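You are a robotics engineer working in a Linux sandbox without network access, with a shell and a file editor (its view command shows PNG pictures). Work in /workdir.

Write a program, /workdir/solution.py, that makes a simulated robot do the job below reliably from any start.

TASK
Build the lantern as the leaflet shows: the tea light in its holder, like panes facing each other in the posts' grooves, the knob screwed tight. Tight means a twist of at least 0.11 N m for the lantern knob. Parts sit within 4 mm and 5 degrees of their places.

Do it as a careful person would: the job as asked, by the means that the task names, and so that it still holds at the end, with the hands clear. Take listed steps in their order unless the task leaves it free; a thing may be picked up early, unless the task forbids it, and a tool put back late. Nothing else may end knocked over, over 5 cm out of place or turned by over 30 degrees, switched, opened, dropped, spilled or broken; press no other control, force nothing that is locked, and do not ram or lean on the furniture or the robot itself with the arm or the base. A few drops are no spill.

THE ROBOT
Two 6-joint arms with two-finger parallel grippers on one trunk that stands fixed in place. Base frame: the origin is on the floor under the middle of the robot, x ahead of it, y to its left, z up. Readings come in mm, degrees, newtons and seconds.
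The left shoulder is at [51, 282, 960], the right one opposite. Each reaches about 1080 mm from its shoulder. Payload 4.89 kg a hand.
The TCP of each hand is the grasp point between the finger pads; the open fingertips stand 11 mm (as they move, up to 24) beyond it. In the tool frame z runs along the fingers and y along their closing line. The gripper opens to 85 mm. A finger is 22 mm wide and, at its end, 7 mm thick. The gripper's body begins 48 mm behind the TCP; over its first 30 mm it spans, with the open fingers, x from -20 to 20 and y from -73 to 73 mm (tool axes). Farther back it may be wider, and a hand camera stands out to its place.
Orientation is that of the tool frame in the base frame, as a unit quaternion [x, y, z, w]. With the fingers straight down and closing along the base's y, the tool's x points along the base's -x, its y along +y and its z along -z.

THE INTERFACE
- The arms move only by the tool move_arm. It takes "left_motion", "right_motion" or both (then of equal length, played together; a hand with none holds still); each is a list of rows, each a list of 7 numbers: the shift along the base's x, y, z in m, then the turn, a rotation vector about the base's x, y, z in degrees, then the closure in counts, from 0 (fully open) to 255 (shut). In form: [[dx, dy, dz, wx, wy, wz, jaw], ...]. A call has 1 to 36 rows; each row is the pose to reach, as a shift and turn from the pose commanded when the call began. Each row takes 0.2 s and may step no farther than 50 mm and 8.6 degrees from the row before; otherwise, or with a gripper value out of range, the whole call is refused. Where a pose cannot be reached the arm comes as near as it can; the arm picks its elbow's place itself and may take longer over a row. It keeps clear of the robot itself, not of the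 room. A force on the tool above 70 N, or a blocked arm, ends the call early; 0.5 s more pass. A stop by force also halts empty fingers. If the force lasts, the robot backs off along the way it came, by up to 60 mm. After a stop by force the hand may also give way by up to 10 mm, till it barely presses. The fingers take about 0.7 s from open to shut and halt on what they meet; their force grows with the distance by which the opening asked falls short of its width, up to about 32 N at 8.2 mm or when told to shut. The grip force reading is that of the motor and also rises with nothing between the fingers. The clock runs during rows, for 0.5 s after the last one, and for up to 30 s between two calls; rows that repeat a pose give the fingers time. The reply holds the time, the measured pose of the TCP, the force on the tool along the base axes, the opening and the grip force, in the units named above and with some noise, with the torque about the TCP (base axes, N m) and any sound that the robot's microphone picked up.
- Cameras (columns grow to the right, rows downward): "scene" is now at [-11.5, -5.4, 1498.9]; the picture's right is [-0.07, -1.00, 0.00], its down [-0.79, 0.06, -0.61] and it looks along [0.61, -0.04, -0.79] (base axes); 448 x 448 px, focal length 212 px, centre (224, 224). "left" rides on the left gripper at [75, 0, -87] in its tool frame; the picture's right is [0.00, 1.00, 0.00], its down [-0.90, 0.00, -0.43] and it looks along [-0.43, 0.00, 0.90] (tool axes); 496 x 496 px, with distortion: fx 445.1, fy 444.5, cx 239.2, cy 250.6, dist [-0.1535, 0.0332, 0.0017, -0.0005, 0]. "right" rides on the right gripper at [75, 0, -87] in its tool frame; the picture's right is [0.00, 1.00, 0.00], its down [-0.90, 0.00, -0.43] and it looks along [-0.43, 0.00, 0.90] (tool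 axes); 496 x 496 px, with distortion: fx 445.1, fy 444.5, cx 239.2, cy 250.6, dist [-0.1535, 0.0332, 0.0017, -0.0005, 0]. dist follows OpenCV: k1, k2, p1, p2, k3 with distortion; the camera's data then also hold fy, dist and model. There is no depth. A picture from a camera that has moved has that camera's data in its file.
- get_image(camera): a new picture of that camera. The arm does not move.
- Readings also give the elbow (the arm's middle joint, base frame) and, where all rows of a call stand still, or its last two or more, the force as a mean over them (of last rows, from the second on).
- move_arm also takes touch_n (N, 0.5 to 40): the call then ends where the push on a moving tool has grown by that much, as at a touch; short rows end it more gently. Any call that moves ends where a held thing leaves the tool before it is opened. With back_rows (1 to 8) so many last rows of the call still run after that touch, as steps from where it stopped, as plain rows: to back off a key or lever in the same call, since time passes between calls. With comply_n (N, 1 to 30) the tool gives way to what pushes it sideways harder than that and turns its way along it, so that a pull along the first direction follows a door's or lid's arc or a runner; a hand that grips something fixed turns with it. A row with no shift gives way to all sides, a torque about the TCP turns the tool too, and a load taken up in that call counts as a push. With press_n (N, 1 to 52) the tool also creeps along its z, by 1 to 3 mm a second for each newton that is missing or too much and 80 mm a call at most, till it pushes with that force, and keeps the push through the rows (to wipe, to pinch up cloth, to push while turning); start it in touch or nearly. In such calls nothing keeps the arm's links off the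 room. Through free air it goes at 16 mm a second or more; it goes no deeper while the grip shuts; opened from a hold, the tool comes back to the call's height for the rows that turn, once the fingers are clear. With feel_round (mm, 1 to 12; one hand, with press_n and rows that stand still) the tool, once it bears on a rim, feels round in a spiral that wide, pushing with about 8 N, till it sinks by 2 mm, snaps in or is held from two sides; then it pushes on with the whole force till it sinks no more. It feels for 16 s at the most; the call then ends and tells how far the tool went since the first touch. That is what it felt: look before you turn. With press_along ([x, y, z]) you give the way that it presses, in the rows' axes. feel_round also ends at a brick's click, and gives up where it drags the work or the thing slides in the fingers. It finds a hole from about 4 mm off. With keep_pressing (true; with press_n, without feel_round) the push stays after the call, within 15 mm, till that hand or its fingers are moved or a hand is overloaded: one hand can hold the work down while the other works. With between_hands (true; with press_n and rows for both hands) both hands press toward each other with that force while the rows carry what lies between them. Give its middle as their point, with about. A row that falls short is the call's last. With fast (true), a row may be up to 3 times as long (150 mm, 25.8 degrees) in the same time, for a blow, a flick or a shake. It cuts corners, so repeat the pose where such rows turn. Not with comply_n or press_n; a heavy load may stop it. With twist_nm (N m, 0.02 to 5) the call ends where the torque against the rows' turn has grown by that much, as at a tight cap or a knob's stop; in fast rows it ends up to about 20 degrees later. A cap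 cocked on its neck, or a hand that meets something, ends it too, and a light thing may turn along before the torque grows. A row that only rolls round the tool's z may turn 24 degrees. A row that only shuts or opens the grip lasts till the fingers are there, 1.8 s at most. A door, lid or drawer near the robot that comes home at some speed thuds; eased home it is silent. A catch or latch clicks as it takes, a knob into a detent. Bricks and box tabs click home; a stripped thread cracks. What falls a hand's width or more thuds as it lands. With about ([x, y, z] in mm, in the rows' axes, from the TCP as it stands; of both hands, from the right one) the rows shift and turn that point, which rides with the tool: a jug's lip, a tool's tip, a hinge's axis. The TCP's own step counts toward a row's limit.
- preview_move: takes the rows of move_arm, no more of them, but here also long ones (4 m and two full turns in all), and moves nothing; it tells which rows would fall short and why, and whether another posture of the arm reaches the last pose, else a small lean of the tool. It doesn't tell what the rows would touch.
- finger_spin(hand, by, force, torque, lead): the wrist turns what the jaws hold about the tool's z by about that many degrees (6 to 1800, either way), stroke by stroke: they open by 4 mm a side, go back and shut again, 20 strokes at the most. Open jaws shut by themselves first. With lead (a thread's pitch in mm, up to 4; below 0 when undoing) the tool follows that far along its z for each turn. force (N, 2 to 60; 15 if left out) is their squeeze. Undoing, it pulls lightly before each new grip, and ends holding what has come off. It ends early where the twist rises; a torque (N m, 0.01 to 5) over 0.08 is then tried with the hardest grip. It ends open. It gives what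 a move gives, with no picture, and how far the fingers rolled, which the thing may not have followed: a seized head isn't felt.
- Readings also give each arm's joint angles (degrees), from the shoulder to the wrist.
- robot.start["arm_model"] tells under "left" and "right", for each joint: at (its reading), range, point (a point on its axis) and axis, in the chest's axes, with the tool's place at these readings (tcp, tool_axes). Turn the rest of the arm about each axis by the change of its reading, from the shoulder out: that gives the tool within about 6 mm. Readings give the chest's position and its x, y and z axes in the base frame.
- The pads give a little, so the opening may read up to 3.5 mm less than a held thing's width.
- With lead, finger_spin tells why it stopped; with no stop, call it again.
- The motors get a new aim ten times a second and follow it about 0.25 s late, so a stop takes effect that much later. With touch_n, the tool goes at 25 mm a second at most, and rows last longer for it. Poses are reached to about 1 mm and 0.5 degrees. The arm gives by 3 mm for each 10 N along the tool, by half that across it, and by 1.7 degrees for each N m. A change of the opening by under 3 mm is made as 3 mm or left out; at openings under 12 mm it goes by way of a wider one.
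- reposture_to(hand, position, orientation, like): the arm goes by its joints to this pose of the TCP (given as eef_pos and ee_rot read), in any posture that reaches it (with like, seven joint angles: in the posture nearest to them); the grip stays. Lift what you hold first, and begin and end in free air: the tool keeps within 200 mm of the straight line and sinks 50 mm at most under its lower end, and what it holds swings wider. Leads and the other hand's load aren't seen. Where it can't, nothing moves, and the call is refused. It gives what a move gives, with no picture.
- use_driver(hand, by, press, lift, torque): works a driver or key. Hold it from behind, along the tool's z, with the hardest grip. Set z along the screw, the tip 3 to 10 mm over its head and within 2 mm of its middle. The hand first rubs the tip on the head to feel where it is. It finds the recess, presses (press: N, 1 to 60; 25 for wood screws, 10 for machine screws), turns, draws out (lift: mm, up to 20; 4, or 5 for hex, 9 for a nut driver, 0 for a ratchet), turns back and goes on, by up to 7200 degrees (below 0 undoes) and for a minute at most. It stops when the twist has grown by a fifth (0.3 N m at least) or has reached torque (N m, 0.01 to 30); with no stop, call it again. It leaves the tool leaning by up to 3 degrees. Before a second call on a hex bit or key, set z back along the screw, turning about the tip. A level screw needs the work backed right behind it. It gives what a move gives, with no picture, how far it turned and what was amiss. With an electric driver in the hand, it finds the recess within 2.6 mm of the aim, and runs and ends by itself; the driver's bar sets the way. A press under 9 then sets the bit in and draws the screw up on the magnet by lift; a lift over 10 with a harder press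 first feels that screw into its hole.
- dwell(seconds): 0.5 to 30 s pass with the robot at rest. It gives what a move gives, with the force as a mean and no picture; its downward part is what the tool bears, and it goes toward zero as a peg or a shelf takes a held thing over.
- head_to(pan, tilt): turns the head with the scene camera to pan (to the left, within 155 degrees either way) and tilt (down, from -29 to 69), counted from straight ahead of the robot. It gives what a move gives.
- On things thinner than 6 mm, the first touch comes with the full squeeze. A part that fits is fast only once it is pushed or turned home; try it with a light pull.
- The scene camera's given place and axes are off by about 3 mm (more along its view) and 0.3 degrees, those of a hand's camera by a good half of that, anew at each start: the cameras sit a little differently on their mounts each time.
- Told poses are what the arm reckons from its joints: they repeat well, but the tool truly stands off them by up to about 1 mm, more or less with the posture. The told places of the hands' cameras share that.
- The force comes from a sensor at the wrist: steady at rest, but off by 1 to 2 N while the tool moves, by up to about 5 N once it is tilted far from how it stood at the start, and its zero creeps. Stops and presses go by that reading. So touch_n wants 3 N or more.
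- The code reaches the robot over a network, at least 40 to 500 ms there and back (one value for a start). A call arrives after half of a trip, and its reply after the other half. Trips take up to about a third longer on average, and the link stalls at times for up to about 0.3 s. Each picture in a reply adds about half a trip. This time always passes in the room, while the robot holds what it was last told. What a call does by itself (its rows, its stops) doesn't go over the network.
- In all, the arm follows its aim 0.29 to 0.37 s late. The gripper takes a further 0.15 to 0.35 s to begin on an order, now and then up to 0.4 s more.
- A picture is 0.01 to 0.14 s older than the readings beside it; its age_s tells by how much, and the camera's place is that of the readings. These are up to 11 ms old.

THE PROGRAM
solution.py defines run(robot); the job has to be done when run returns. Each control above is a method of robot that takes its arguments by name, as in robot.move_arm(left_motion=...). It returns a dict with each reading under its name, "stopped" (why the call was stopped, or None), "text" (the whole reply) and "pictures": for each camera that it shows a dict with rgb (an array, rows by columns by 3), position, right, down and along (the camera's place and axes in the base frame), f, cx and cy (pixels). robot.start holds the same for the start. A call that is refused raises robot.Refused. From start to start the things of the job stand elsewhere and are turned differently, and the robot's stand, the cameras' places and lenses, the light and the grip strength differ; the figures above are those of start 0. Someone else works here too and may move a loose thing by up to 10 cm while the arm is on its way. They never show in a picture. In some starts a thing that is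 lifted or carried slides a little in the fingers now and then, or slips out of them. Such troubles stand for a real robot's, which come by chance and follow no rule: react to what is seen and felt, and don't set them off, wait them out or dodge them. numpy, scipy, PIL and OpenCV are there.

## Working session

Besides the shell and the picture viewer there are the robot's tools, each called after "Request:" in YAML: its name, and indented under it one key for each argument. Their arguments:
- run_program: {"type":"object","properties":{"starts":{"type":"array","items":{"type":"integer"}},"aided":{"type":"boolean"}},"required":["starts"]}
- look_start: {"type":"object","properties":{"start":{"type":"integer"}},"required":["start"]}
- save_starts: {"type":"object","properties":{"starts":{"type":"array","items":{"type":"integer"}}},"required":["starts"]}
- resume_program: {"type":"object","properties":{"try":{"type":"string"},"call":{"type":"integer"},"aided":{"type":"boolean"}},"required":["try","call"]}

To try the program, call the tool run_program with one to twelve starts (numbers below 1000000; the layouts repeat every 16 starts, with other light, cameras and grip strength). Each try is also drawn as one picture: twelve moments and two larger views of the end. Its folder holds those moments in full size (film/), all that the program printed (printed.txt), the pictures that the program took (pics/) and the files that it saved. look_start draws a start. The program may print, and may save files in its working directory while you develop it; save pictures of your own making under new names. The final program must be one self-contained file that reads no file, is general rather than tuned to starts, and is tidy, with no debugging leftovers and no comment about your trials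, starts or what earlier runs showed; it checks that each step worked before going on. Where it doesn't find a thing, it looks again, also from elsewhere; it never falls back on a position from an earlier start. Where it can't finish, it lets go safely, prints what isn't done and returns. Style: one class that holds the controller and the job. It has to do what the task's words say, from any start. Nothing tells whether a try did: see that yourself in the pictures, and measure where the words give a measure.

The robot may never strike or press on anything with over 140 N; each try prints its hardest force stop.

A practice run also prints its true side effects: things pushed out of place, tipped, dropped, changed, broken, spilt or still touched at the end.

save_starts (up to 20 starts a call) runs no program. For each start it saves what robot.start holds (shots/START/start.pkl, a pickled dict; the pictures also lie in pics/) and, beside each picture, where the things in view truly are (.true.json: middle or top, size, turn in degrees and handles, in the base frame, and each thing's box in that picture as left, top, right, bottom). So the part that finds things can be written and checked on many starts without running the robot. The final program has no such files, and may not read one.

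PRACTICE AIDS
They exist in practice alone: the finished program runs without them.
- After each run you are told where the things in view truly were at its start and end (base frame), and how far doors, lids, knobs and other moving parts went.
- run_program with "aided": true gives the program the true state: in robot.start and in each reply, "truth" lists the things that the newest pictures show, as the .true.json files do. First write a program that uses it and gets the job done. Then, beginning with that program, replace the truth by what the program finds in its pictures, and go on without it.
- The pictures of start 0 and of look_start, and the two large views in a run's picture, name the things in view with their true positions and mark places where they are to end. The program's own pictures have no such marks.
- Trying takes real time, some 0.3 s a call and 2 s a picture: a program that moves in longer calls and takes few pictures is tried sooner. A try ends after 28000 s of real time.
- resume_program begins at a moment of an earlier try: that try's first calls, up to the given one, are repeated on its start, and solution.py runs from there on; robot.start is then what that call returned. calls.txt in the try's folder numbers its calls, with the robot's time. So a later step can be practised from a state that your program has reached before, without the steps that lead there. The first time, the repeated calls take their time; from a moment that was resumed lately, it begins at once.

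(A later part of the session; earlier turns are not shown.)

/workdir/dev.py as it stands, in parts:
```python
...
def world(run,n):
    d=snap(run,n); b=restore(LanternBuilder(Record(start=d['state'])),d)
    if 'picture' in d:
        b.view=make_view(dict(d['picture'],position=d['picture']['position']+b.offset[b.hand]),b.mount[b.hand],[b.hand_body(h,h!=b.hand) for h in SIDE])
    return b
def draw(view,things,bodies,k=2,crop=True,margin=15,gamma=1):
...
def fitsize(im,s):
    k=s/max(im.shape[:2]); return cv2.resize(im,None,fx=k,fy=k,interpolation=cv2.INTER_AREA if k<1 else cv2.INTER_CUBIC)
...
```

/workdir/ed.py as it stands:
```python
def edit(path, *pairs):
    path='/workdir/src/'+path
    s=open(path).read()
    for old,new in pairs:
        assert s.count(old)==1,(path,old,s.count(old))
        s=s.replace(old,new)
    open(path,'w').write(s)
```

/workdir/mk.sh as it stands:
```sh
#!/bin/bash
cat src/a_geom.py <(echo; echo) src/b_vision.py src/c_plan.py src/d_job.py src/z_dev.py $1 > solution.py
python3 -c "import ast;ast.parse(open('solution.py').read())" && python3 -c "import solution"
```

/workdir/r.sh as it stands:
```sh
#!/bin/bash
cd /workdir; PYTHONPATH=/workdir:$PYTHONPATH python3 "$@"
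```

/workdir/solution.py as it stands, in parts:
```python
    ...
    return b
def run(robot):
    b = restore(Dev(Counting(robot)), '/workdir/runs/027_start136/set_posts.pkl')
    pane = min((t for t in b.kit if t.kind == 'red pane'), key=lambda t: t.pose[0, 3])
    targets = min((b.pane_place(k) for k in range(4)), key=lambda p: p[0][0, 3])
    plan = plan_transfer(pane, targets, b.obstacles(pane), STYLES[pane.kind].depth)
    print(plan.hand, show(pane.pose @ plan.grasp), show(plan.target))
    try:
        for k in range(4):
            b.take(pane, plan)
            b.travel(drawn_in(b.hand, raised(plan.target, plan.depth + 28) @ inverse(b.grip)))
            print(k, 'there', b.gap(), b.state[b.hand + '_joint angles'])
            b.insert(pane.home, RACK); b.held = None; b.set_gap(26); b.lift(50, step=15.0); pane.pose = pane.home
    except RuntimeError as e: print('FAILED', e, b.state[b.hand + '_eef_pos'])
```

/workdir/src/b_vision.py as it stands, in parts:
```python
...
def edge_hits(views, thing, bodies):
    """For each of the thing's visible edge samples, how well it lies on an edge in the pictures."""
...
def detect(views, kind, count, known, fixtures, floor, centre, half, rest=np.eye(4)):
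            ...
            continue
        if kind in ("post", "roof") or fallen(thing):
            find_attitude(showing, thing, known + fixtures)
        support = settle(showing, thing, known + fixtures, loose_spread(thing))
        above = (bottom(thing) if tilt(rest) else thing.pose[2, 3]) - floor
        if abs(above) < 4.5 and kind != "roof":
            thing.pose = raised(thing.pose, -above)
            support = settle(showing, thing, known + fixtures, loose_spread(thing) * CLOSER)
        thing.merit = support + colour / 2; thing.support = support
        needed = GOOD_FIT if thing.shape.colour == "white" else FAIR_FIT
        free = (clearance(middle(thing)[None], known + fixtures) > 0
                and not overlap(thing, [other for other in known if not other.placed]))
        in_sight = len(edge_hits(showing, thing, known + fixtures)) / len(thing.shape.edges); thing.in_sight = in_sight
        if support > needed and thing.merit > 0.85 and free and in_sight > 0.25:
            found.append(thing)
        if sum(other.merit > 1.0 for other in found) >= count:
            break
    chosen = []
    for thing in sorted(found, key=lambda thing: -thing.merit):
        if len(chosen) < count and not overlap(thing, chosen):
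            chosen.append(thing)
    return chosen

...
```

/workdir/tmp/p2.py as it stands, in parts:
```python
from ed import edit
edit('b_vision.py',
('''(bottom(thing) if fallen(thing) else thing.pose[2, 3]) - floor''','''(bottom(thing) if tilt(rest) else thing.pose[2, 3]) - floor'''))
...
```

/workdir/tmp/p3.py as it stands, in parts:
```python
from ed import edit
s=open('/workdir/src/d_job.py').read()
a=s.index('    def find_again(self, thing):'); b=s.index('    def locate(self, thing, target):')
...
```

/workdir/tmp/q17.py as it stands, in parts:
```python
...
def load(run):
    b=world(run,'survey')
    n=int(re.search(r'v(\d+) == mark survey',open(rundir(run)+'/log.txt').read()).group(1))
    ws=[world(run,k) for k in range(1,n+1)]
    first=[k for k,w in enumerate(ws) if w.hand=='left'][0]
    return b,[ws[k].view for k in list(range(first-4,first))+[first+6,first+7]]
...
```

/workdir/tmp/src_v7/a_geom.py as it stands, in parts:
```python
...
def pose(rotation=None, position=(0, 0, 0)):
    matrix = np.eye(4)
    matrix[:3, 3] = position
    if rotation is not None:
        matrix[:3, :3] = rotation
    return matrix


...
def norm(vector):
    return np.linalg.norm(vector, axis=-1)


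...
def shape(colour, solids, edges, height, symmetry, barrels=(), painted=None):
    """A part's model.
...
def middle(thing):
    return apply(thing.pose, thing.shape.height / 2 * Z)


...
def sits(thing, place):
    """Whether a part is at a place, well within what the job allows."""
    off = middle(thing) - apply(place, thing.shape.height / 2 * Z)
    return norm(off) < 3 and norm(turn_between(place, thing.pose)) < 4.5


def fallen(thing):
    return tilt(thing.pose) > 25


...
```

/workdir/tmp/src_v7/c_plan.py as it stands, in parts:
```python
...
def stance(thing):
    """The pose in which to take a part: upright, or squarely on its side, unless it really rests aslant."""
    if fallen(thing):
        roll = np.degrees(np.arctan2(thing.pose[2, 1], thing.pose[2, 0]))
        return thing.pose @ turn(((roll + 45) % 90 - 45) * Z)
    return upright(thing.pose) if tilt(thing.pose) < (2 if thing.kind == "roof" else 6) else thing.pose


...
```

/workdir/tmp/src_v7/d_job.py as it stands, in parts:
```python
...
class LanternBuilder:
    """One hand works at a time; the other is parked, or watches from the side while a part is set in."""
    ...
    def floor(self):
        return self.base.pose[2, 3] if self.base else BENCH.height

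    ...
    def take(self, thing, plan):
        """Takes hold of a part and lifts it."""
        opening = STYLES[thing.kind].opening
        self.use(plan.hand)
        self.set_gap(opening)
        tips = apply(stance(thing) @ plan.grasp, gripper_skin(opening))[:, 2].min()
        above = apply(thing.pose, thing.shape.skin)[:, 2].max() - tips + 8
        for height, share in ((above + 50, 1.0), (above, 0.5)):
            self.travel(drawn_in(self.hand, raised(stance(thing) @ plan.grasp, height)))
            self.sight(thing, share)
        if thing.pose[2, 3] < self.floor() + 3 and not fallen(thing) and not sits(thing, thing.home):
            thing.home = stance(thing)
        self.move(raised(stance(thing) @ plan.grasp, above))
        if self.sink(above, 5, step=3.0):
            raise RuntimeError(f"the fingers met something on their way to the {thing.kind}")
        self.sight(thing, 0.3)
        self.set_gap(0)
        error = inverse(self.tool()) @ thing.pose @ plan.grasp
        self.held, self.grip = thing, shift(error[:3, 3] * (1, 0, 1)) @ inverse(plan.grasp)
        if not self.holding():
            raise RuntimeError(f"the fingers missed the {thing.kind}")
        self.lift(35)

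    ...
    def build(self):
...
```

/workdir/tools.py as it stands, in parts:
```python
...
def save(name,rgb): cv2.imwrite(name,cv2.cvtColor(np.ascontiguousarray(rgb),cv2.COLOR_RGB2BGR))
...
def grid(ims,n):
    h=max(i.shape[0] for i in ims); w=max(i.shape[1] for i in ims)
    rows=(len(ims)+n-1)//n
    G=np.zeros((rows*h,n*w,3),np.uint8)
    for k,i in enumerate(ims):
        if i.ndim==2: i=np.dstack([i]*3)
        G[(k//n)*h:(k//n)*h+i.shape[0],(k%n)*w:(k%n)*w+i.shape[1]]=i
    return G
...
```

```bash
cd /workdir; for d in runs/0{1,2}*; do f=$d/printed.txt; [ -f $f ] || continue; s=$(grep -h "slipped out" $f | head -2 | cut -c1-60 | tr '\n' ' '); e=$(grep -h -E "lantern is built|Stopped" $f | cut -c1-60); [ -n "$s" ] && echo "$(basename $d) | $s | $e"; done; echo; for d in runs/0{1,2}*; do grep -l -E "lantern is built|Stopped" $d/printed.txt 2>/dev/null; done | cut -d/ -f2 | cut -d_ -f1 | sort | uniq -c | tr '\n' ' '
```

```text
014_start56 | Starting on the knob again: a part slipped out of the finger  | The lantern is built.
015_start64 | Starting on the post again: a part slipped out of the finger  | Stopped, as the post is lost. Not done: the posts, the panes
015_start65 | Starting on the frame again: a part slipped out of the finge  | The lantern is built.
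015_start75 | Starting on the roof again: a part slipped out of the finger  | The lantern is built.
017_start81 | Starting on the roof again: a part slipped out of the finger Starting on the knob again: a part slipped out of the finger  | The lantern is built.
017_start82 | Starting on the post again: a part slipped out of the finger  | The lantern is built.
017_start83 | Starting on the knob again: a part slipped out of the finger  | The lantern is built.
017_start88 | Starting on the post again: a part slipped out of the finger  | Stopped, as the red pane is lost. Not done: the panes, the t
018_start91 | Starting on the holder again: a part slipped out of the fing Starting on the light again: a part slipped out of the finge  | The lantern is built.
020_start92 | Starting on the post again: a part slipped out of the finger  | 
022_start92 | Starting on the post again: a part slipped out of the finger  | The lantern is built.
023_start89 | Starting on the knob again: a part slipped out of the finger  | 
026_start131 | Starting on the holder again: a part slipped out of the fing Starting on the holder again: a part slipped out of the fing  | The lantern is built.
026_start133 | Starting on the roof again: a part slipped out of the finger  | The lantern is built.
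026_start137 | Starting on the blue pane again: a part slipped out of the f  | The lantern is built.
027_start136 | Starting on the red pane again: a part slipped out of the fi  | The lantern is built.
027_start147 | Starting on the roof again: a part slipped out of the finger  | The lantern is built.
027_start152 | Starting on the blue pane again: a part slipped out of the f  | Stopped, as the blue pane is lost. Not done: the panes, the 
028_start152 | Starting on the red pane again: a part slipped out of the fi  | Stopped, as the red pane could not be set in. Not done: the 
028_start164 | Starting on the holder again: a part slipped out of the fing  | The lantern is built.
028_start168 | Starting on the red pane again: a part slipped out of the fi  | Stopped, as the red pane is out of reach. Not done: the pane
028_start169 | Starting on the knob again: a part slipped out of the finger  | The lantern is built.
028_start170 | Starting on the post again: a part slipped out of the finger  | The lantern is built.
028_start173 | Starting on the post again: a part slipped out of the finger  | Stopped, as the post is lost. Not done: the posts, the panes
029_start16 | Starting on the blue pane again: a part slipped out of the f Starting on the red pane again: a part slipped out of the fi  | 
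029_start17 | Starting on the blue pane again: a part slipped out of the f Starting on the red pane again: a part slipped out of the fi  | 
029_start18 | Starting on the blue pane again: a part slipped out of the f Starting on the red pane again: a part slipped out of the fi  | 
029_start20 | Starting on the blue pane again: a part slipped out of the f Starting on the red pane again: a part slipped out of the fi  | 
029_start22 | Starting on the post again: a part slipped out of the finger  | 
029_start25 | Starting on the red pane again: a part slipped out of the fi Starting on the blue pane again: a part slipped out of the f  | 
029_start27 | Starting on the holder again: a part slipped out of the fing  | 

      6 014      12 015      12 017      12 018       4 022      12 026      12 027      12 028 
```

```bash
cd /workdir; cat tmp/q31.out
```

```text
48 runs; time 34.5 missing [('025_start94', {'post': 1}), ('025_start95', {'post': 1}), ('026_start133', {'post': 1}), ('026_start140', {'post': 1}), ('027_start144', {'post': 1}), ('027_start155', {'post': 1}), ('027_start158', {'post': 1}), ('027_start159', {'post': 1}), ('028_start165', {'post': 1}), ('028_start171', {'post': 1}), ('030_start16', {'post': 1}), ('030_start27', {'post': 1}), ('030_start28', {'post': 1})]
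frame      support median 0.96 lowest [(0.92, '173'), (0.92, 't25'), (0.92, 't89')] min merit 1.35 err med 1.0 max 2.9 030_start20 min sight 1.24
roof       support median 0.91 lowest [(0.8, 't25'), (0.83, 't89'), (0.84, '166')] min merit 1.23 err med 1.2 max 2.9 030_start25 min sight 1.61
holder     support median 0.88 lowest [(0.78, 't20'), (0.79, 't19'), (0.8, '147')] min merit 1.12 err med 1.0 max 2.9 030_start20 min sight 1.67
light      support median 0.89 lowest [(0.8, '173'), (0.81, '131'), (0.82, '157')] min merit 1.16 err med 1.0 max 3.2 030_start20 min sight 1.61
knob       support median 0.93 lowest [(0.85, '165'), (0.85, '133'), (0.88, '140')] min merit 1.20 err med 1.1 max 3.0 030_start22 min sight 1.30
red pane   support median 0.83 lowest [(0.63, 't17'), (0.63, '145'), (0.64, '161')] min merit 0.89 err med 1.9 max 3.9 028_start171 min sight 0.73
blue pane  support median 0.83 lowest [(0.77, '144'), (0.78, '166'), (0.78, 't17')] min merit 0.99 err med 1.8 max 4.2 027_start159 min sight 0.47
post       support median 0.89 lowest [(0.76, '137'), (0.78, 't17'), (0.79, 't20')] min merit 0.95 err med 0.9 max 2.8 025_start89 min sight 0.43
spare false finds 4 [('028_start167', 'post', np.float64(0.72), np.float64(0.92), array([956., 362., 837.]), 0.34), ('028_start166', 'roof', np.float64(0.68), np.float64(0.87), array([1055.,  -33.,  802.]), 1.66), ('026_start138', 'roof', np.float64(0.68), np.float64(0.86), array([1049.,   19.,  803.]), 1.6), ('030_start22', 'roof', np.float64(0.66), np.float64(0.85), array([1054.,  -33.,  805.]), 1.77)]
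```

```bash
cd /workdir; cat > tmp/q34.py <<'EOF'
from dev import *
import json
for L in range(16):
    f=glob.glob(f'/workdir/shots/{L}/pics/*scene.true.json')[0]
    d=json.load(open(f)); d=d if isinstance(d,list) else d['things']
    base=[np.array(t['centre']) for t in d if t['name']=='lantern base']
    if L==0: print([t['name'] for t in d])
    b=base[0]
    P=np.array([np.array(t['centre'])-b for t in d if t['name']=='lantern post']); Q=np.array([np.array(t['centre'])-b for t in d if 'pane' in t['name'] and 'rack' not in t['name']])
    print(L,b.round(),'posts',P[:,:2].min(0).round(),P[:,:2].max(0).round(),'panes',Q[:,:2].min(0).round(),Q[:,:2].max(0).round())
ims=[]
for run in ('025_start94','026_start133','028_start171'):
    for n in (18,19): ims.append(fitsize(draw(world(run,n).view,[],[],k=1,crop=False),380))
save('tmp/a.png',grid(ims,2))
EOF
./r.sh tmp/q34.py
```

```text
['tea light holder', 'battery tea light', 'lantern post', 'lantern post', 'lantern post', 'lantern post', 'berry pane', 'blue flower pane', 'berry pane', 'blue flower pane', 'lantern top frame', 'lantern roof', 'lantern knob', 'lantern base', 'lantern work board']
0 [ 730. -100.  783.] posts [-75. 155.] [-75. 320.] panes [ 36. 200.] [ 96. 335.]
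1 [ 830. -200.  783.] posts [-75. 155.] [-75. 320.] panes [ 36. 200.] [ 96. 335.]
2 [ 780. -100.  783.] posts [-75. 155.] [-75. 320.] panes [ 36. 200.] [ 96. 335.]
3 [ 730. -150.  783.] posts [-75. 155.] [-75. 320.] panes [ 36. 200.] [ 96. 335.]
4 [680.   0. 783.] posts [-75. 155.] [-75. 320.] panes [ 36. 200.] [ 96. 335.]
5 [ 680. -100.  783.] posts [-75. 155.] [-75. 320.] panes [ 36. 200.] [ 96. 335.]
6 [ 780. -100.  783.] posts [-75. 155.] [-75. 320.] panes [ 36. 200.] [ 96. 335.]
7 [780.   0. 783.] posts [-75. 155.] [-75. 320.] panes [ 36. 200.] [ 96. 335.]
8 [ 830. -150.  783.] posts [-75. 155.] [-75. 320.] panes [ 36. 200.] [ 96. 335.]
9 [680. -50. 783.] posts [-75. 155.] [-75. 320.] panes [ 36. 200.] [ 96. 335.]
10 [780. -50. 783.] posts [-75. 155.] [-75. 320.] panes [ 36. 200.] [ 96. 335.]
11 [ 730. -100.  783.] posts [-75. 155.] [-75. 320.] panes [ 36. 200.] [ 96. 335.]
12 [ 730. -100.  783.] posts [-75. 155.] [-75. 320.] panes [ 36. 200.] [ 96. 335.]
13 [780.   0. 783.] posts [-75. 155.] [-75. 320.] panes [ 36. 200.] [ 96. 335.]
14 [ 730. -100.  783.] posts [-75. 155.] [-75. 320.] panes [ 36. 200.] [ 96. 335.]
15 [ 730. -100.  783.] posts [-75. 155.] [-75. 320.] panes [ 36. 200.] [ 96. 335.]
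```

View /workdir/tmp/a.png

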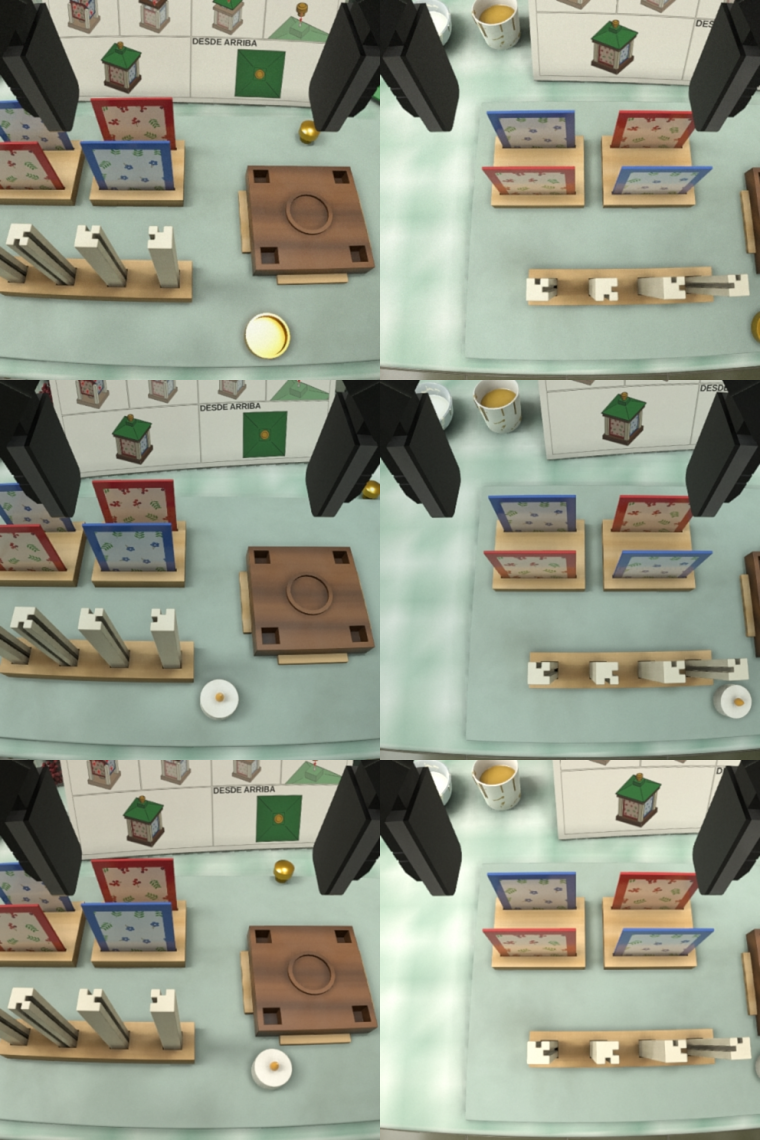

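```bash
cd /workdir; cat > tmp/e_3.py <<'EOF'
from ed import edit
edit('b_vision.py',
('''        in_sight = len(edge_hits(showing, thing, known + fixtures)) / len(thing.shape.edges); thing.in_sight = in_sight
        if support > needed and thing.merit > 0.85 and free and in_sight > 0.25:
''','''        in_sight = len(edge_hits(showing, thing, known + fixtures)); thing.in_sight = in_sight
        if support > needed and thing.merit > 0.85 and free and in_sight > 36:
'''))
edit('d_job.py',
('''        if thing.pose[2, 3] < self.floor() + 3 and not fallen(thing) and not sits(thing, thing.home):
            thing.home = stance(thing)
''','''        moved = norm(middle(thing)[:2] - thing.home[:2, 3]) > 12
        if moved and thing.pose[2, 3] < self.floor() + 3 and not fallen(thing):
            thing.home = stance(thing)
'''))
EOF
./r.sh tmp/e_3.py; time ./r.sh tmp/q31.py 025_start94 025_start95 026_start133 026_start140 027_start144 027_start155 027_start158 027_start159 028_start165 028_start171 030_start16 030_start27
```

```text
12 runs; time 23.7 missing []
frame      support median 0.94 lowest [(0.93, '140'), (0.94, '171'), (0.94, '159')] min merit 1.38 err med 1.1 max 1.7 027_start159 min sight 694.00
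roof       support median 0.95 lowest [(0.85, 't16'), (0.86, '144'), (0.92, '159')] min merit 1.29 err med 1.3 max 2.8 027_start158 min sight 599.00
holder     support median 0.87 lowest [(0.82, '140'), (0.85, '159'), (0.85, 't94')] min merit 1.12 err med 1.0 max 1.3 025_start95 min sight 351.00
light      support median 0.90 lowest [(0.85, '140'), (0.86, '144'), (0.87, '158')] min merit 1.29 err med 1.2 max 1.8 027_start159 min sight 229.00
knob       support median 0.93 lowest [(0.85, '165'), (0.85, '133'), (0.88, '140')] min merit 1.20 err med 1.2 max 2.1 027_start159 min sight 222.00
red pane   support median 0.83 lowest [(0.74, 't16'), (0.75, 't94'), (0.75, '159')] min merit 1.01 err med 2.1 max 3.9 028_start171 min sight 383.00
blue pane  support median 0.82 lowest [(0.77, '144'), (0.78, 't27'), (0.8, '140')] min merit 0.99 err med 2.6 max 4.2 027_start159 min sight 287.00
post       support median 0.90 lowest [(0.86, 't94'), (0.86, '159'), (0.86, 't27')] min merit 1.11 err med 1.0 max 1.9 030_start16 min sight 58.00
spare false finds 0 []
real	5m39.464s
user	11m4.923s
sys	0m1.251s
```

```bash
cd /workdir; cp -r src tmp/src_v8dbg; cat > tmp/e_4.py <<'EOF'
from ed import edit
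edit('b_vision.py',
('; thing.support = support',''),
('''        in_sight = len(edge_hits(showing, thing, known + fixtures)); thing.in_sight = in_sight
        if support > needed and thing.merit > 0.85 and free and in_sight > 36:
''','''        in_sight = len(edge_hits(showing, thing, known + fixtures)) > 36
        if support > needed and thing.merit > 0.85 and free and in_sight:
'''))
EOF
./r.sh tmp/e_4.py
cat > fin.sh <<'EOF'
#!/bin/bash
cd /workdir
cat src/a_geom.py <(echo; echo) src/b_vision.py <(echo; echo) src/c_plan.py <(echo; echo) src/d_job.py <(printf '\n\ndef run(robot):\n    LanternBuilder(robot).build()\n') | python3 -c "
import sys,re
s=sys.stdin.read(); s=re.sub(r'\n{4,}','\n\n\n',s); open('solution.py','w').write(s)"
python3 - <<'PY'
import ast,re
s=open('/workdir/solution.py').read(); t=ast.parse(s)
print('lines',s.count('\n'),'longest',max(map(len,s.splitlines())))
names=set()
for n in ast.walk(t):
    if isinstance(n,(ast.FunctionDef,ast.ClassDef)): names.add(n.name)
    elif isinstance(n,ast.Name) and isinstance(n.ctx,ast.Store): names.add(n.id)
    elif isinstance(n,ast.alias): names.add(n.asname or n.name)
    elif isinstance(n,ast.arg): names.add(n.arg)
print('used once',[n for n in names if len(re.findall(r'\b'+n+r'\b',s))<2])
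PY
python3 -c "import solution"; python3 -m pyflakes solution.py 2>/dev/null
EOF
chmod +x fin.sh; ./fin.sh; cp solution.py tmp/final_v1.py; cp -r src tmp/src_v8
```

```text
lines 1531 longest 119
used once ['__init__', 'run']
```

Request:
run_program:
  starts: [176,177,178,179,180,181,182,183,184,185,186,187]

```text
start 176: the program ran to its end; ended at 1007 s after 471 calls; force stops 0; side effects: none; picture: runs/032_start176/film.png
truly, at the start (base frame, mm): tea light holder middle [766.0, 12.0, 776.0], turned -65.0 degrees; battery tea light middle [745.0, -235.0, 790.0], turned -90.0 degrees; lantern post middle [655.0, 55.0, 836.0], turned 0.0 degrees; lantern post middle [655.0, 110.0, 836.0], turned -90.0 degrees; lantern post middle [655.0, 165.0, 836.0], turned 180.0 degrees; lantern post middle [655.0, 220.0, 836.0], turned -90.0 degrees; berry pane middle [766.0, 235.0, 821.0], turned -90.0 degrees; blue flower pane middle [766.0, 100.0, 821.0], turned -90.0 degrees; berry pane middle [826.0, 100.0, 821.0], turned -90.0 degrees; blue flower pane middle [826.0, 235.0, 821.0], turned -90.0 degrees; lantern top frame middle [657.0, -355.0, 777.0], turned -90.0 degrees; lantern roof middle [906.0, -303.0, 802.0], turned -30.0 degrees; lantern knob middle [851.0, -164.0, 783.0], turned -115.0 degrees; lantern base middle [730.0, -100.0, 783.0], turned -90.0 degrees; lantern work board middle [735.0, -100.0, 775.0], turned -90.0 degrees
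truly, at the end (base frame, mm): lantern post middle [679.0, -150.0, 842.0], turned -1.0 degrees; lantern post middle [781.0, -51.0, 843.0], turned 179.0 degrees; lantern post middle [681.0, -50.0, 842.0], turned -91.0 degrees; berry pane middle [731.0, -50.0, 845.0], turned -1.0 degrees; blue flower pane middle [680.0, -100.0, 845.0], turned -90.0 degrees; lantern top frame middle [730.0, -100.0, 908.0], turned -91.0 degrees; lantern roof middle [730.0, -100.0, 943.0], turned -1.0 degrees; lantern knob middle [730.0, -100.0, 981.0], turned 138.0 degrees
truly, parts that move: drying box door turns from 0 (shut) to 110 (open) degrees: 0 at the start, 0 to 0 on the way, 0 at the end; drying box knob turns from -35 (shut) to 35 (open) degrees: -35 at the start, -35 to -35 on the way, -35 at the end
The lantern is built.

start 177: the program ran to its end; ended at 1109 s after 508 calls; force stops 0; side effects: none; picture: runs/032_start177/film.png
truly, at the start (base frame, mm): tea light holder middle [765.0, -335.0, 776.0], turned -90.0 degrees; battery tea light middle [845.0, -335.0, 790.0], turned -90.0 degrees; lantern post middle [755.0, -45.0, 836.0], turned 0.0 degrees; lantern post middle [755.0, 10.0, 836.0], turned -90.0 degrees; lantern post middle [755.0, 65.0, 836.0], turned -180.0 degrees; lantern post middle [755.0, 120.0, 836.0], turned -90.0 degrees; berry pane middle [866.0, 135.0, 821.0], turned -90.0 degrees; blue flower pane middle [866.0, 0.0, 821.0], turned -90.0 degrees; berry pane middle [926.0, 0.0, 821.0], turned -90.0 degrees; blue flower pane middle [926.0, 135.0, 821.0], turned -90.0 degrees; lantern top frame middle [757.0, -455.0, 777.0], turned -90.0 degrees; lantern roof middle [925.0, -455.0, 803.0], turned -90.0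 degrees; lantern knob middle [975.0, -349.0, 783.0], turned -122.0 degrees; lantern base middle [830.0, -200.0, 783.0], turned -90.0 degrees; lantern work board middle [835.0, -200.0, 775.0], turned -90.0 degrees
truly, at the end (base frame, mm): lantern post middle [781.0, -149.0, 842.0], turned -92.0 degrees; lantern post middle [779.0, -249.0, 842.0], turned -1.0 degrees; lantern post middle [879.0, -251.0, 842.0], turned 88.0 degrees; lantern post middle [881.0, -151.0, 842.0], turned 179.0 degrees; berry pane middle [780.0, -199.0, 845.0], turned -91.0 degrees; blue flower pane middle [829.0, -250.0, 845.0], turned 179.0 degrees; blue flower pane middle [831.0, -150.0, 845.0], turned -1.0 degrees; lantern top frame middle [830.0, -200.0, 908.0], turned -91.0 degrees; lantern roof middle [830.0, -200.0, 943.0], turned -92.0 degrees; lantern knob middle [830.0, -200.0, 981.0], turned -125.0 degrees
truly, parts that move: drying box door turns from 0 (shut) to 110 (open) degrees: 0 at the start, 0 to 0 on the way, 0 at the end; drying box knob turns from -35 (shut) to 35 (open) degrees: -35 at the start, -35 to -35 on the way, -35 at the end
Starting on the roof again: the roof is not where it was.
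The lantern is built.

start 178: the program ran to its end; ended at 955 s after 473 calls; force stops 0; side effects: none; picture: runs/032_start178/film.png
truly, at the start (base frame, mm): tea light holder middle [715.0, -235.0, 776.0], turned -90.0 degrees; battery tea light middle [795.0, -235.0, 790.0], turned -90.0 degrees; lantern post middle [705.0, 55.0, 836.0], turned 0.0 degrees; lantern post middle [705.0, 110.0, 836.0], turned -90.0 degrees; lantern post middle [705.0, 165.0, 836.0], turned 180.0 degrees; lantern post middle [705.0, 220.0, 836.0], turned -90.0 degrees; berry pane middle [816.0, 235.0, 821.0], turned -90.0 degrees; blue flower pane middle [816.0, 100.0, 821.0], turned -90.0 degrees; berry pane middle [876.0, 100.0, 821.0], turned -90.0 degrees; blue flower pane middle [876.0, 235.0, 821.0], turned -90.0 degrees; lantern top frame middle [707.0, -355.0, 777.0], turned -90.0 degrees; lantern roof middle [875.0, -355.0, 803.0], turned -90.0 degrees; lantern knob middle [924.0, -196.0, 783.0], turned 143.0 degrees; lantern base middle [780.0, -100.0, 783.0], turned -90.0 degrees; lantern work board middle [785.0, -100.0, 775.0], turned -90.0 degrees
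truly, at the end (base frame, mm): lantern post middle [729.0, -149.0, 842.0], turned -1.0 degrees; lantern post middle [831.0, -51.0, 842.0], turned 178.0 degrees; lantern post middle [731.0, -49.0, 842.0], turned -91.0 degrees; berry pane middle [781.0, -50.0, 845.0], turned -1.0 degrees; blue flower pane middle [730.0, -99.0, 845.0], turned -91.0 degrees; lantern top frame middle [780.0, -100.0, 908.0], turned -91.0 degrees; lantern roof middle [780.0, -100.0, 943.0], turned -90.0 degrees; lantern knob middle [780.0, -100.0, 981.0], turned 143.0 degrees
truly, parts that move: drying box door turns from 0 (shut) to 110 (open) degrees: 0 at the start, 0 to 0 on the way, 0 at the end; drying box knob turns from -35 (shut) to 35 (open) degrees: -35 at the start, -35 to -35 on the way, -35 at the end
The lantern is built.

start 179: the program ran to its end; ended at 1054 s after 503 calls; force stops 0; side effects: none; picture: runs/032_start179/film.png
truly, at the start (base frame, mm): tea light holder middle [715.0, -40.0, 776.0], turned 136.0 degrees; battery tea light middle [745.0, -285.0, 790.0], turned -90.0 degrees; lantern post middle [655.0, 5.0, 836.0], turned 0.0 degrees; lantern post middle [655.0, 60.0, 836.0], turned -90.0 degrees; lantern post middle [655.0, 115.0, 836.0], turned 180.0 degrees; lantern post middle [655.0, 170.0, 836.0], turned -90.0 degrees; berry pane middle [766.0, 185.0, 821.0], turned -90.0 degrees; blue flower pane middle [766.0, 50.0, 821.0], turned -90.0 degrees; berry pane middle [826.0, 50.0, 821.0], turned -90.0 degrees; blue flower pane middle [826.0, 185.0, 821.0], turned -90.0 degrees; lantern top frame middle [657.0, -405.0, 777.0], turned -90.0 degrees; lantern roof middle [934.0, -410.0, 799.0], turned 46.0 degrees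; lantern knob middle [837.0, -128.0, 783.0], turned -146.0 degrees; lantern base middle [730.0, -150.0, 783.0], turned -90.0 degrees; 34 mm flat brush middle [778.0, 552.0, 774.0], turned -155.0 degrees; lantern work board middle [735.0, -150.0, 775.0], turned -90.0 degrees
truly, at the end (base frame, mm): lantern post middle [680.0, -200.0, 842.0], turned -1.0 degrees; lantern post middle [781.0, -101.0, 842.0], turned 179.0 degrees; lantern post middle [681.0, -100.0, 842.0], turned -92.0 degrees; berry pane middle [731.0, -100.0, 845.0], turned 0.0 degrees; blue flower pane middle [680.0, -150.0, 845.0], turned -90.0 degrees; lantern top frame middle [730.0, -150.0, 908.0], turned -91.0 degrees; lantern roof middle [730.0, -151.0, 943.0], turned 90.0 degrees; lantern knob middle [730.0, -151.0, 981.0], turned 123.0 degrees
truly, parts that move: drying box door turns from 0 (shut) to 110 (open) degrees: 0 at the start, 0 to 0 on the way, 0 at the end; drying box knob turns from -35 (shut) to 35 (open) degrees: -35 at the start, -35 to -35 on the way, -35 at the end
The lantern is built.

start 180: the program ran to its end; ended at 1167 s after 509 calls; force stops 0; side effects: none; picture: runs/032_start180/film.png
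truly, at the start (base frame, mm): tea light holder middle [615.0, -135.0, 776.0], turned -90.0 degrees; battery tea light middle [544.0, 86.0, 790.0], turned -80.0 degrees; lantern post middle [605.0, 155.0, 836.0], turned 0.0 degrees; lantern post middle [605.0, 210.0, 836.0], turned -90.0 degrees; lantern post middle [605.0, 265.0, 836.0], turned 180.0 degrees; lantern post middle [605.0, 320.0, 836.0], turned -90.0 degrees; berry pane middle [716.0, 335.0, 821.0], turned -90.0 degrees; blue flower pane middle [716.0, 200.0, 821.0], turned -90.0 degrees; berry pane middle [776.0, 200.0, 821.0], turned -90.0 degrees; blue flower pane middle [776.0, 335.0, 821.0], turned -90.0 degrees; lantern top frame middle [607.0, -255.0, 777.0], turned -90.0 degrees; lantern roof middle [850.0, -322.0, 803.0], turned 83.0 degrees; lantern knob middle [886.0, -145.0, 774.0], turned -61.0 degrees; lantern base middle [680.0, 0.0, 783.0], turned -90.0 degrees; lantern work board middle [685.0, 0.0, 775.0], turned -90.0 degrees
truly, at the end (base frame, mm): lantern post middle [630.0, -50.0, 842.0], turned -1.0 degrees; lantern post middle [731.0, 49.0, 842.0], turned 179.0 degrees; lantern post middle [631.0, 50.0, 842.0], turned -90.0 degrees; berry pane middle [680.0, 50.0, 845.0], turned 0.0 degrees; blue flower pane middle [630.0, 0.0, 845.0], turned -90.0 degrees; lantern top frame middle [680.0, 0.0, 908.0], turned -91.0 degrees; lantern roof middle [680.0, -1.0, 943.0], turned 90.0 degrees; lantern knob middle [680.0, -1.0, 981.0], turned -63.0 degrees
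truly, parts that move: drying box door turns from 0 (shut) to 110 (open) degrees: 0 at the start, 0 to 0 on the way, 0 at the end; drying box knob turns from -35 (shut) to 35 (open) degrees: -35 at the start, -35 to -35 on the way, -35 at the end
Starting on the frame again: the frame is not where it was.
Starting on the roof again: a part slipped out of the fingers.
Starting on the knob again: a part slipped out of the fingers.
The lantern is built.

start 181: the program ran to its end; ended at 1052 s after 470 calls; force stops 0; side effects: none; picture: runs/032_start181/film.png
truly, at the start (base frame, mm): tea light holder middle [615.0, -235.0, 776.0], turned -90.0 degrees; battery tea light middle [565.0, 7.0, 790.0], turned -55.0 degrees; lantern post middle [605.0, 55.0, 836.0], turned 0.0 degrees; lantern post middle [605.0, 110.0, 836.0], turned -90.0 degrees; lantern post middle [605.0, 165.0, 836.0], turned 180.0 degrees; lantern post middle [605.0, 220.0, 836.0], turned -90.0 degrees; berry pane middle [716.0, 235.0, 821.0], turned -90.0 degrees; blue flower pane middle [716.0, 100.0, 821.0], turned -90.0 degrees; berry pane middle [776.0, 100.0, 821.0], turned -90.0 degrees; blue flower pane middle [776.0, 235.0, 821.0], turned -90.0 degrees; lantern top frame middle [607.0, -355.0, 777.0], turned -90.0 degrees; lantern roof middle [775.0, -355.0, 803.0], turned -90.0 degrees; lantern knob middle [861.0, -236.0, 774.0], turned 108.0 degrees; lantern base middle [680.0, -100.0, 783.0], turned -90.0 degrees; lantern work board middle [685.0, -100.0, 775.0], turned -90.0 degrees; paint cup middle [970.0, 300.0, 790.0], turned -90.0 degrees
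truly, at the end (base frame, mm): lantern post middle [629.0, -149.0, 842.0], turned -2.0 degrees; lantern post middle [731.0, -51.0, 842.0], turned 178.0 degrees; lantern post middle [631.0, -49.0, 842.0], turned -92.0 degrees; berry pane middle [679.0, -150.0, 845.0], turned -1.0 degrees; berry pane middle [680.0, -50.0, 845.0], turned -1.0 degrees; blue flower pane middle [630.0, -99.0, 845.0], turned -91.0 degrees; lantern top frame middle [680.0, -100.0, 908.0], turned -91.0 degrees; lantern roof middle [680.0, -100.0, 943.0], turned -92.0 degrees; lantern knob middle [680.0, -100.0, 981.0], turned 120.0 degrees
truly, parts that move: drying box door turns from 0 (shut) to 110 (open) degrees: 0 at the start, 0 to 0 on the way, 0 at the end; drying box knob turns from -35 (shut) to 35 (open) degrees: -35 at the start, -35 to -35 on the way, -35 at the end
The lantern is built.

start 182: the program ran to its end; ended at 1167 s after 467 calls; force stops 0; side effects: none; picture: runs/032_start182/film.png
truly, at the start (base frame, mm): tea light holder middle [715.0, -235.0, 776.0], turned -90.0 degrees; battery tea light middle [795.0, -235.0, 790.0], turned -90.0 degrees; lantern post middle [705.0, 55.0, 836.0], turned 0.0 degrees; lantern post middle [705.0, 110.0, 836.0], turned -90.0 degrees; lantern post middle [705.0, 165.0, 836.0], turned 180.0 degrees; lantern post middle [705.0, 220.0, 836.0], turned -90.0 degrees; berry pane middle [816.0, 235.0, 821.0], turned -90.0 degrees; blue flower pane middle [816.0, 100.0, 821.0], turned -90.0 degrees; berry pane middle [876.0, 100.0, 821.0], turned -90.0 degrees; blue flower pane middle [876.0, 235.0, 821.0], turned -90.0 degrees; lantern top frame middle [707.0, -355.0, 777.0], turned -90.0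 degrees; lantern roof middle [958.0, -422.0, 802.0], turned 98.0 degrees; lantern knob middle [976.0, -246.0, 774.0], turned -112.0 degrees; lantern base middle [780.0, -100.0, 783.0], turned -90.0 degrees; lantern work board middle [785.0, -100.0, 775.0], turned -90.0 degrees
truly, at the end (base frame, mm): lantern post middle [729.0, -149.0, 842.0], turned -1.0 degrees; lantern post middle [830.0, -51.0, 842.0], turned 179.0 degrees; lantern post middle [731.0, -49.0, 842.0], turned -91.0 degrees; berry pane middle [780.0, -50.0, 845.0], turned -1.0 degrees; blue flower pane middle [730.0, -99.0, 845.0], turned -91.0 degrees; lantern top frame middle [780.0, -100.0, 908.0], turned -91.0 degrees; lantern roof middle [780.0, -100.0, 943.0], turned 89.0 degrees; lantern knob middle [780.0, -100.0, 981.0], turned -113.0 degrees
truly, parts that move: drying box door turns from 0 (shut) to 110 (open) degrees: 0 at the start, 0 to 0 on the way, 0 at the end; drying box knob turns from -35 (shut) to 35 (open) degrees: -35 at the start, -35 to -35 on the way, -35 at the end
The lantern is built.

start 183: the program ran to its end; ended at 1250 s after 534 calls; force stops 0; side effects: none; picture: runs/032_start183/film.png
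truly, at the start (base frame, mm): tea light holder middle [655.0, 53.0, 776.0], turned -83.0 degrees; battery tea light middle [803.0, 107.0, 790.0], turned 143.0 degrees; lantern post middle [705.0, 155.0, 836.0], turned 0.0 degrees; lantern post middle [705.0, 210.0, 836.0], turned -90.0 degrees; lantern post middle [705.0, 265.0, 836.0], turned -180.0 degrees; lantern post middle [705.0, 320.0, 836.0], turned -90.0 degrees; berry pane middle [816.0, 335.0, 821.0], turned -90.0 degrees; blue flower pane middle [816.0, 200.0, 821.0], turned -90.0 degrees; berry pane middle [876.0, 200.0, 821.0], turned -90.0 degrees; blue flower pane middle [876.0, 335.0, 821.0], turned -90.0 degrees; lantern top frame middle [707.0, -255.0, 777.0], turned -90.0 degrees; lantern roof middle [947.0, -208.0, 803.0], turned -176.0 degrees; lantern knob middle [939.0, 2.0, 783.0], turned -117.0 degrees; lantern base middle [780.0, 0.0, 783.0], turned -90.0 degrees; lantern work board middle [785.0, 0.0, 775.0], turned -90.0 degrees
truly, at the end (base frame, mm): lantern post middle [729.0, -50.0, 842.0], turned 0.0 degrees; lantern post middle [730.0, 51.0, 842.0], turned -91.0 degrees; berry pane middle [730.0, 0.0, 845.0], turned -90.0 degrees; lantern top frame middle [780.0, 0.0, 909.0], turned -1.0 degrees; lantern roof middle [780.0, 1.0, 943.0], turned 178.0 degrees; lantern knob middle [780.0, 1.0, 981.0], turned -135.0 degrees
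truly, parts that move: drying box door turns from 0 (shut) to 110 (open) degrees: 0 at the start, 0 to 0 on the way, 0 at the end
Starting on the holder again: the holder is not where it was.
Starting on the knob again: a part slipped out of the fingers.
The lantern is built.

start 184: the program ran to its end; ended at 1203 s after 538 calls; force stops 0; side effects: none; picture: runs/032_start184/film.png
truly, at the start (base frame, mm): tea light holder middle [696.0, -102.0, 776.0], turned 121.0 degrees; battery tea light middle [845.0, -285.0, 790.0], turned -90.0 degrees; lantern post middle [755.0, 5.0, 836.0], turned 0.0 degrees; lantern post middle [755.0, 60.0, 836.0], turned -90.0 degrees; lantern post middle [755.0, 115.0, 836.0], turned 180.0 degrees; lantern post middle [755.0, 170.0, 836.0], turned -90.0 degrees; berry pane middle [866.0, 185.0, 821.0], turned -90.0 degrees; blue flower pane middle [866.0, 50.0, 821.0], turned -90.0 degrees; berry pane middle [926.0, 50.0, 821.0], turned -90.0 degrees; blue flower pane middle [926.0, 185.0, 821.0], turned -90.0 degrees; lantern top frame middle [757.0, -405.0, 777.0], turned -90.0 degrees; lantern roof middle [990.0, -401.0, 803.0], turned -78.0 degrees; lantern knob middle [932.0, -77.0, 783.0], turned -180.0 degrees; lantern base middle [830.0, -150.0, 783.0], turned -90.0 degrees; lantern work board middle [835.0, -150.0, 775.0], turned -90.0 degrees
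truly, at the end (base frame, mm): lantern post middle [780.0, -199.0, 842.0], turned -1.0 degrees; lantern post middle [881.0, -100.0, 842.0], turned 179.0 degrees; lantern post middle [880.0, -200.0, 842.0], turned 89.0 degrees; lantern post middle [781.0, -100.0, 842.0], turned -91.0 degrees; berry pane middle [780.0, -149.0, 845.0], turned -90.0 degrees; blue flower pane middle [830.0, -200.0, 845.0], turned -180.0 degrees; blue flower pane middle [830.0, -100.0, 845.0], turned 0.0 degrees; lantern top frame middle [830.0, -150.0, 908.0], turned -91.0 degrees; lantern roof middle [830.0, -150.0, 943.0], turned -91.0 degrees; lantern knob middle [830.0, -150.0, 981.0], turned 179.0 degrees
truly, parts that move: drying box door turns from 0 (shut) to 110 (open) degrees: 0 at the start, 0 to 0 on the way, 0 at the end; drying box knob turns from -35 (shut) to 35 (open) degrees: -35 at the start, -35 to -35 on the way, -35 at the end
The lantern is built.

start 185: the program ran to its end; ended at 969 s after 468 calls; force stops 0; side effects: none; picture: runs/032_start185/film.png
truly, at the start (base frame, mm): tea light holder middle [660.0, 60.0, 776.0], turned 77.0 degrees; battery tea light middle [695.0, -185.0, 790.0], turned -90.0 degrees; lantern post middle [605.0, 105.0, 836.0], turned 0.0 degrees; lantern post middle [605.0, 160.0, 836.0], turned -90.0 degrees; lantern post middle [605.0, 215.0, 836.0], turned 180.0 degrees; lantern post middle [605.0, 270.0, 836.0], turned -90.0 degrees; berry pane middle [716.0, 285.0, 821.0], turned -90.0 degrees; blue flower pane middle [716.0, 150.0, 821.0], turned -90.0 degrees; berry pane middle [776.0, 150.0, 821.0], turned -90.0 degrees; blue flower pane middle [776.0, 285.0, 821.0], turned -90.0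 degrees; lantern top frame middle [607.0, -305.0, 777.0], turned -90.0 degrees; lantern roof middle [869.0, -247.0, 800.0], turned -79.0 degrees; lantern knob middle [799.0, -43.0, 783.0], turned -141.0 degrees; lantern base middle [680.0, -50.0, 783.0], turned -90.0 degrees; lantern work board middle [685.0, -50.0, 775.0], turned -90.0 degrees; 34 mm flat brush middle [728.0, 652.0, 774.0], turned -155.0 degrees
truly, at the end (base frame, mm): lantern post middle [629.0, -99.0, 842.0], turned -1.0 degrees; lantern post middle [731.0, -1.0, 842.0], turned 179.0 degrees; lantern post middle [729.0, -101.0, 842.0], turned 90.0 degrees; lantern post middle [631.0, 1.0, 842.0], turned -91.0 degrees; berry pane middle [679.0, -100.0, 845.0], turned 179.0 degrees; berry pane middle [680.0, 0.0, 845.0], turned 0.0 degrees; blue flower pane middle [630.0, -49.0, 845.0], turned -91.0 degrees; lantern top frame middle [680.0, -50.0, 908.0], turned -91.0 degrees; lantern roof middle [680.0, -50.0, 943.0], turned -90.0 degrees; lantern knob middle [680.0, -50.0, 981.0], turned 69.0 degrees
truly, parts that move: drying box door turns from 0 (shut) to 110 (open) degrees: 0 at the start, 0 to 0 on the way, 0 at the end; drying box knob turns from -35 (shut) to 35 (open) degrees: -35 at the start, -35 to -35 on the way, -35 at the end
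The lantern is built.

start 186: the program ran to its end; ended at 1045 s after 473 calls; force stops 0; side effects: none; picture: runs/032_start186/film.png
truly, at the start (base frame, mm): tea light holder middle [715.0, -185.0, 776.0], turned -90.0 degrees; battery tea light middle [639.0, -5.0, 790.0], turned 156.0 degrees; lantern post middle [705.0, 105.0, 836.0], turned 0.0 degrees; lantern post middle [705.0, 160.0, 836.0], turned -90.0 degrees; lantern post middle [705.0, 215.0, 836.0], turned 180.0 degrees; lantern post middle [705.0, 270.0, 836.0], turned -90.0 degrees; berry pane middle [816.0, 285.0, 821.0], turned -90.0 degrees; blue flower pane middle [816.0, 150.0, 821.0], turned -90.0 degrees; berry pane middle [876.0, 150.0, 821.0], turned -90.0 degrees; blue flower pane middle [876.0, 285.0, 821.0], turned -90.0 degrees; lantern top frame middle [707.0, -305.0, 777.0], turned -90.0 degrees; lantern roof middle [875.0, -305.0, 803.0], turned -90.0 degrees; lantern knob middle [910.0, -134.0, 783.0], turned 149.0 degrees; lantern base middle [780.0, -50.0, 783.0], turned -90.0 degrees; lantern work board middle [785.0, -50.0, 775.0], turned -90.0 degrees
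truly, at the end (base frame, mm): lantern post middle [729.0, -99.0, 842.0], turned -1.0 degrees; lantern post middle [731.0, 1.0, 842.0], turned -91.0 degrees; lantern post middle [831.0, -1.0, 842.0], turned 179.0 degrees; berry pane middle [730.0, -49.0, 845.0], turned -91.0 degrees; blue flower pane middle [781.0, 0.0, 845.0], turned -1.0 degrees; blue flower pane middle [779.0, -100.0, 845.0], turned -1.0 degrees; lantern top frame middle [780.0, -50.0, 908.0], turned -91.0 degrees; lantern roof middle [780.0, -50.0, 943.0], turned -91.0 degrees; lantern knob middle [780.0, -50.0, 981.0], turned 72.0 degrees
truly, parts that move: drying box door turns from 0 (shut) to 110 (open) degrees: 0 at the start, 0 to 0 on the way, 0 at the end; drying box knob turns from -35 (shut) to 35 (open) degrees: -35 at the start, -35 to -35 on the way, -35 at the end
The lantern is built.

start 187: the program ran to its end; ended at 1160 s after 474 calls; force stops 0; side effects: none; picture: runs/032_start187/film.png
truly, at the start (base frame, mm): tea light holder middle [665.0, -235.0, 776.0], turned -90.0 degrees; battery tea light middle [626.0, -46.0, 790.0], turned -64.0 degrees; lantern post middle [655.0, 55.0, 836.0], turned 0.0 degrees; lantern post middle [655.0, 110.0, 836.0], turned -90.0 degrees; lantern post middle [655.0, 165.0, 836.0], turned 180.0 degrees; lantern post middle [655.0, 220.0, 836.0], turned -90.0 degrees; berry pane middle [766.0, 235.0, 821.0], turned -90.0 degrees; blue flower pane middle [766.0, 100.0, 821.0], turned -90.0 degrees; berry pane middle [826.0, 100.0, 821.0], turned -90.0 degrees; blue flower pane middle [826.0, 235.0, 821.0], turned -90.0 degrees; lantern top frame middle [657.0, -355.0, 777.0], turned -90.0 degrees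; lantern roof middle [897.0, -400.0, 803.0], turned -157.0 degrees; lantern knob middle [894.0, -92.0, 783.0], turned 131.0 degrees; lantern base middle [730.0, -100.0, 783.0], turned -90.0 degrees; lantern work board middle [735.0, -100.0, 775.0], turned -90.0 degrees; 34 mm flat brush middle [778.0, 602.0, 774.0], turned -155.0 degrees
truly, at the end (base frame, mm): lantern post middle [679.0, -150.0, 842.0], turned 0.0 degrees; lantern post middle [781.0, -51.0, 842.0], turned -179.0 degrees; lantern post middle [681.0, -49.0, 842.0], turned -91.0 degrees; berry pane middle [731.0, -50.0, 845.0], turned 0.0 degrees; blue flower pane middle [680.0, -100.0, 845.0], turned -90.0 degrees; lantern top frame middle [730.0, -100.0, 908.0], turned -91.0 degrees; lantern roof middle [730.0, -100.0, 943.0], turned 178.0 degrees; lantern knob middle [730.0, -100.0, 981.0], turned 84.0 degrees
truly, parts that move: drying box door turns from 0 (shut) to 110 (open) degrees: 0 at the start, 0 to 0 on the way, 0 at the end; drying box knob turns from -35 (shut) to 35 (open) degrees: -35 at the start, -35 to -35 on the way, -35 at the end
The lantern is built.
```

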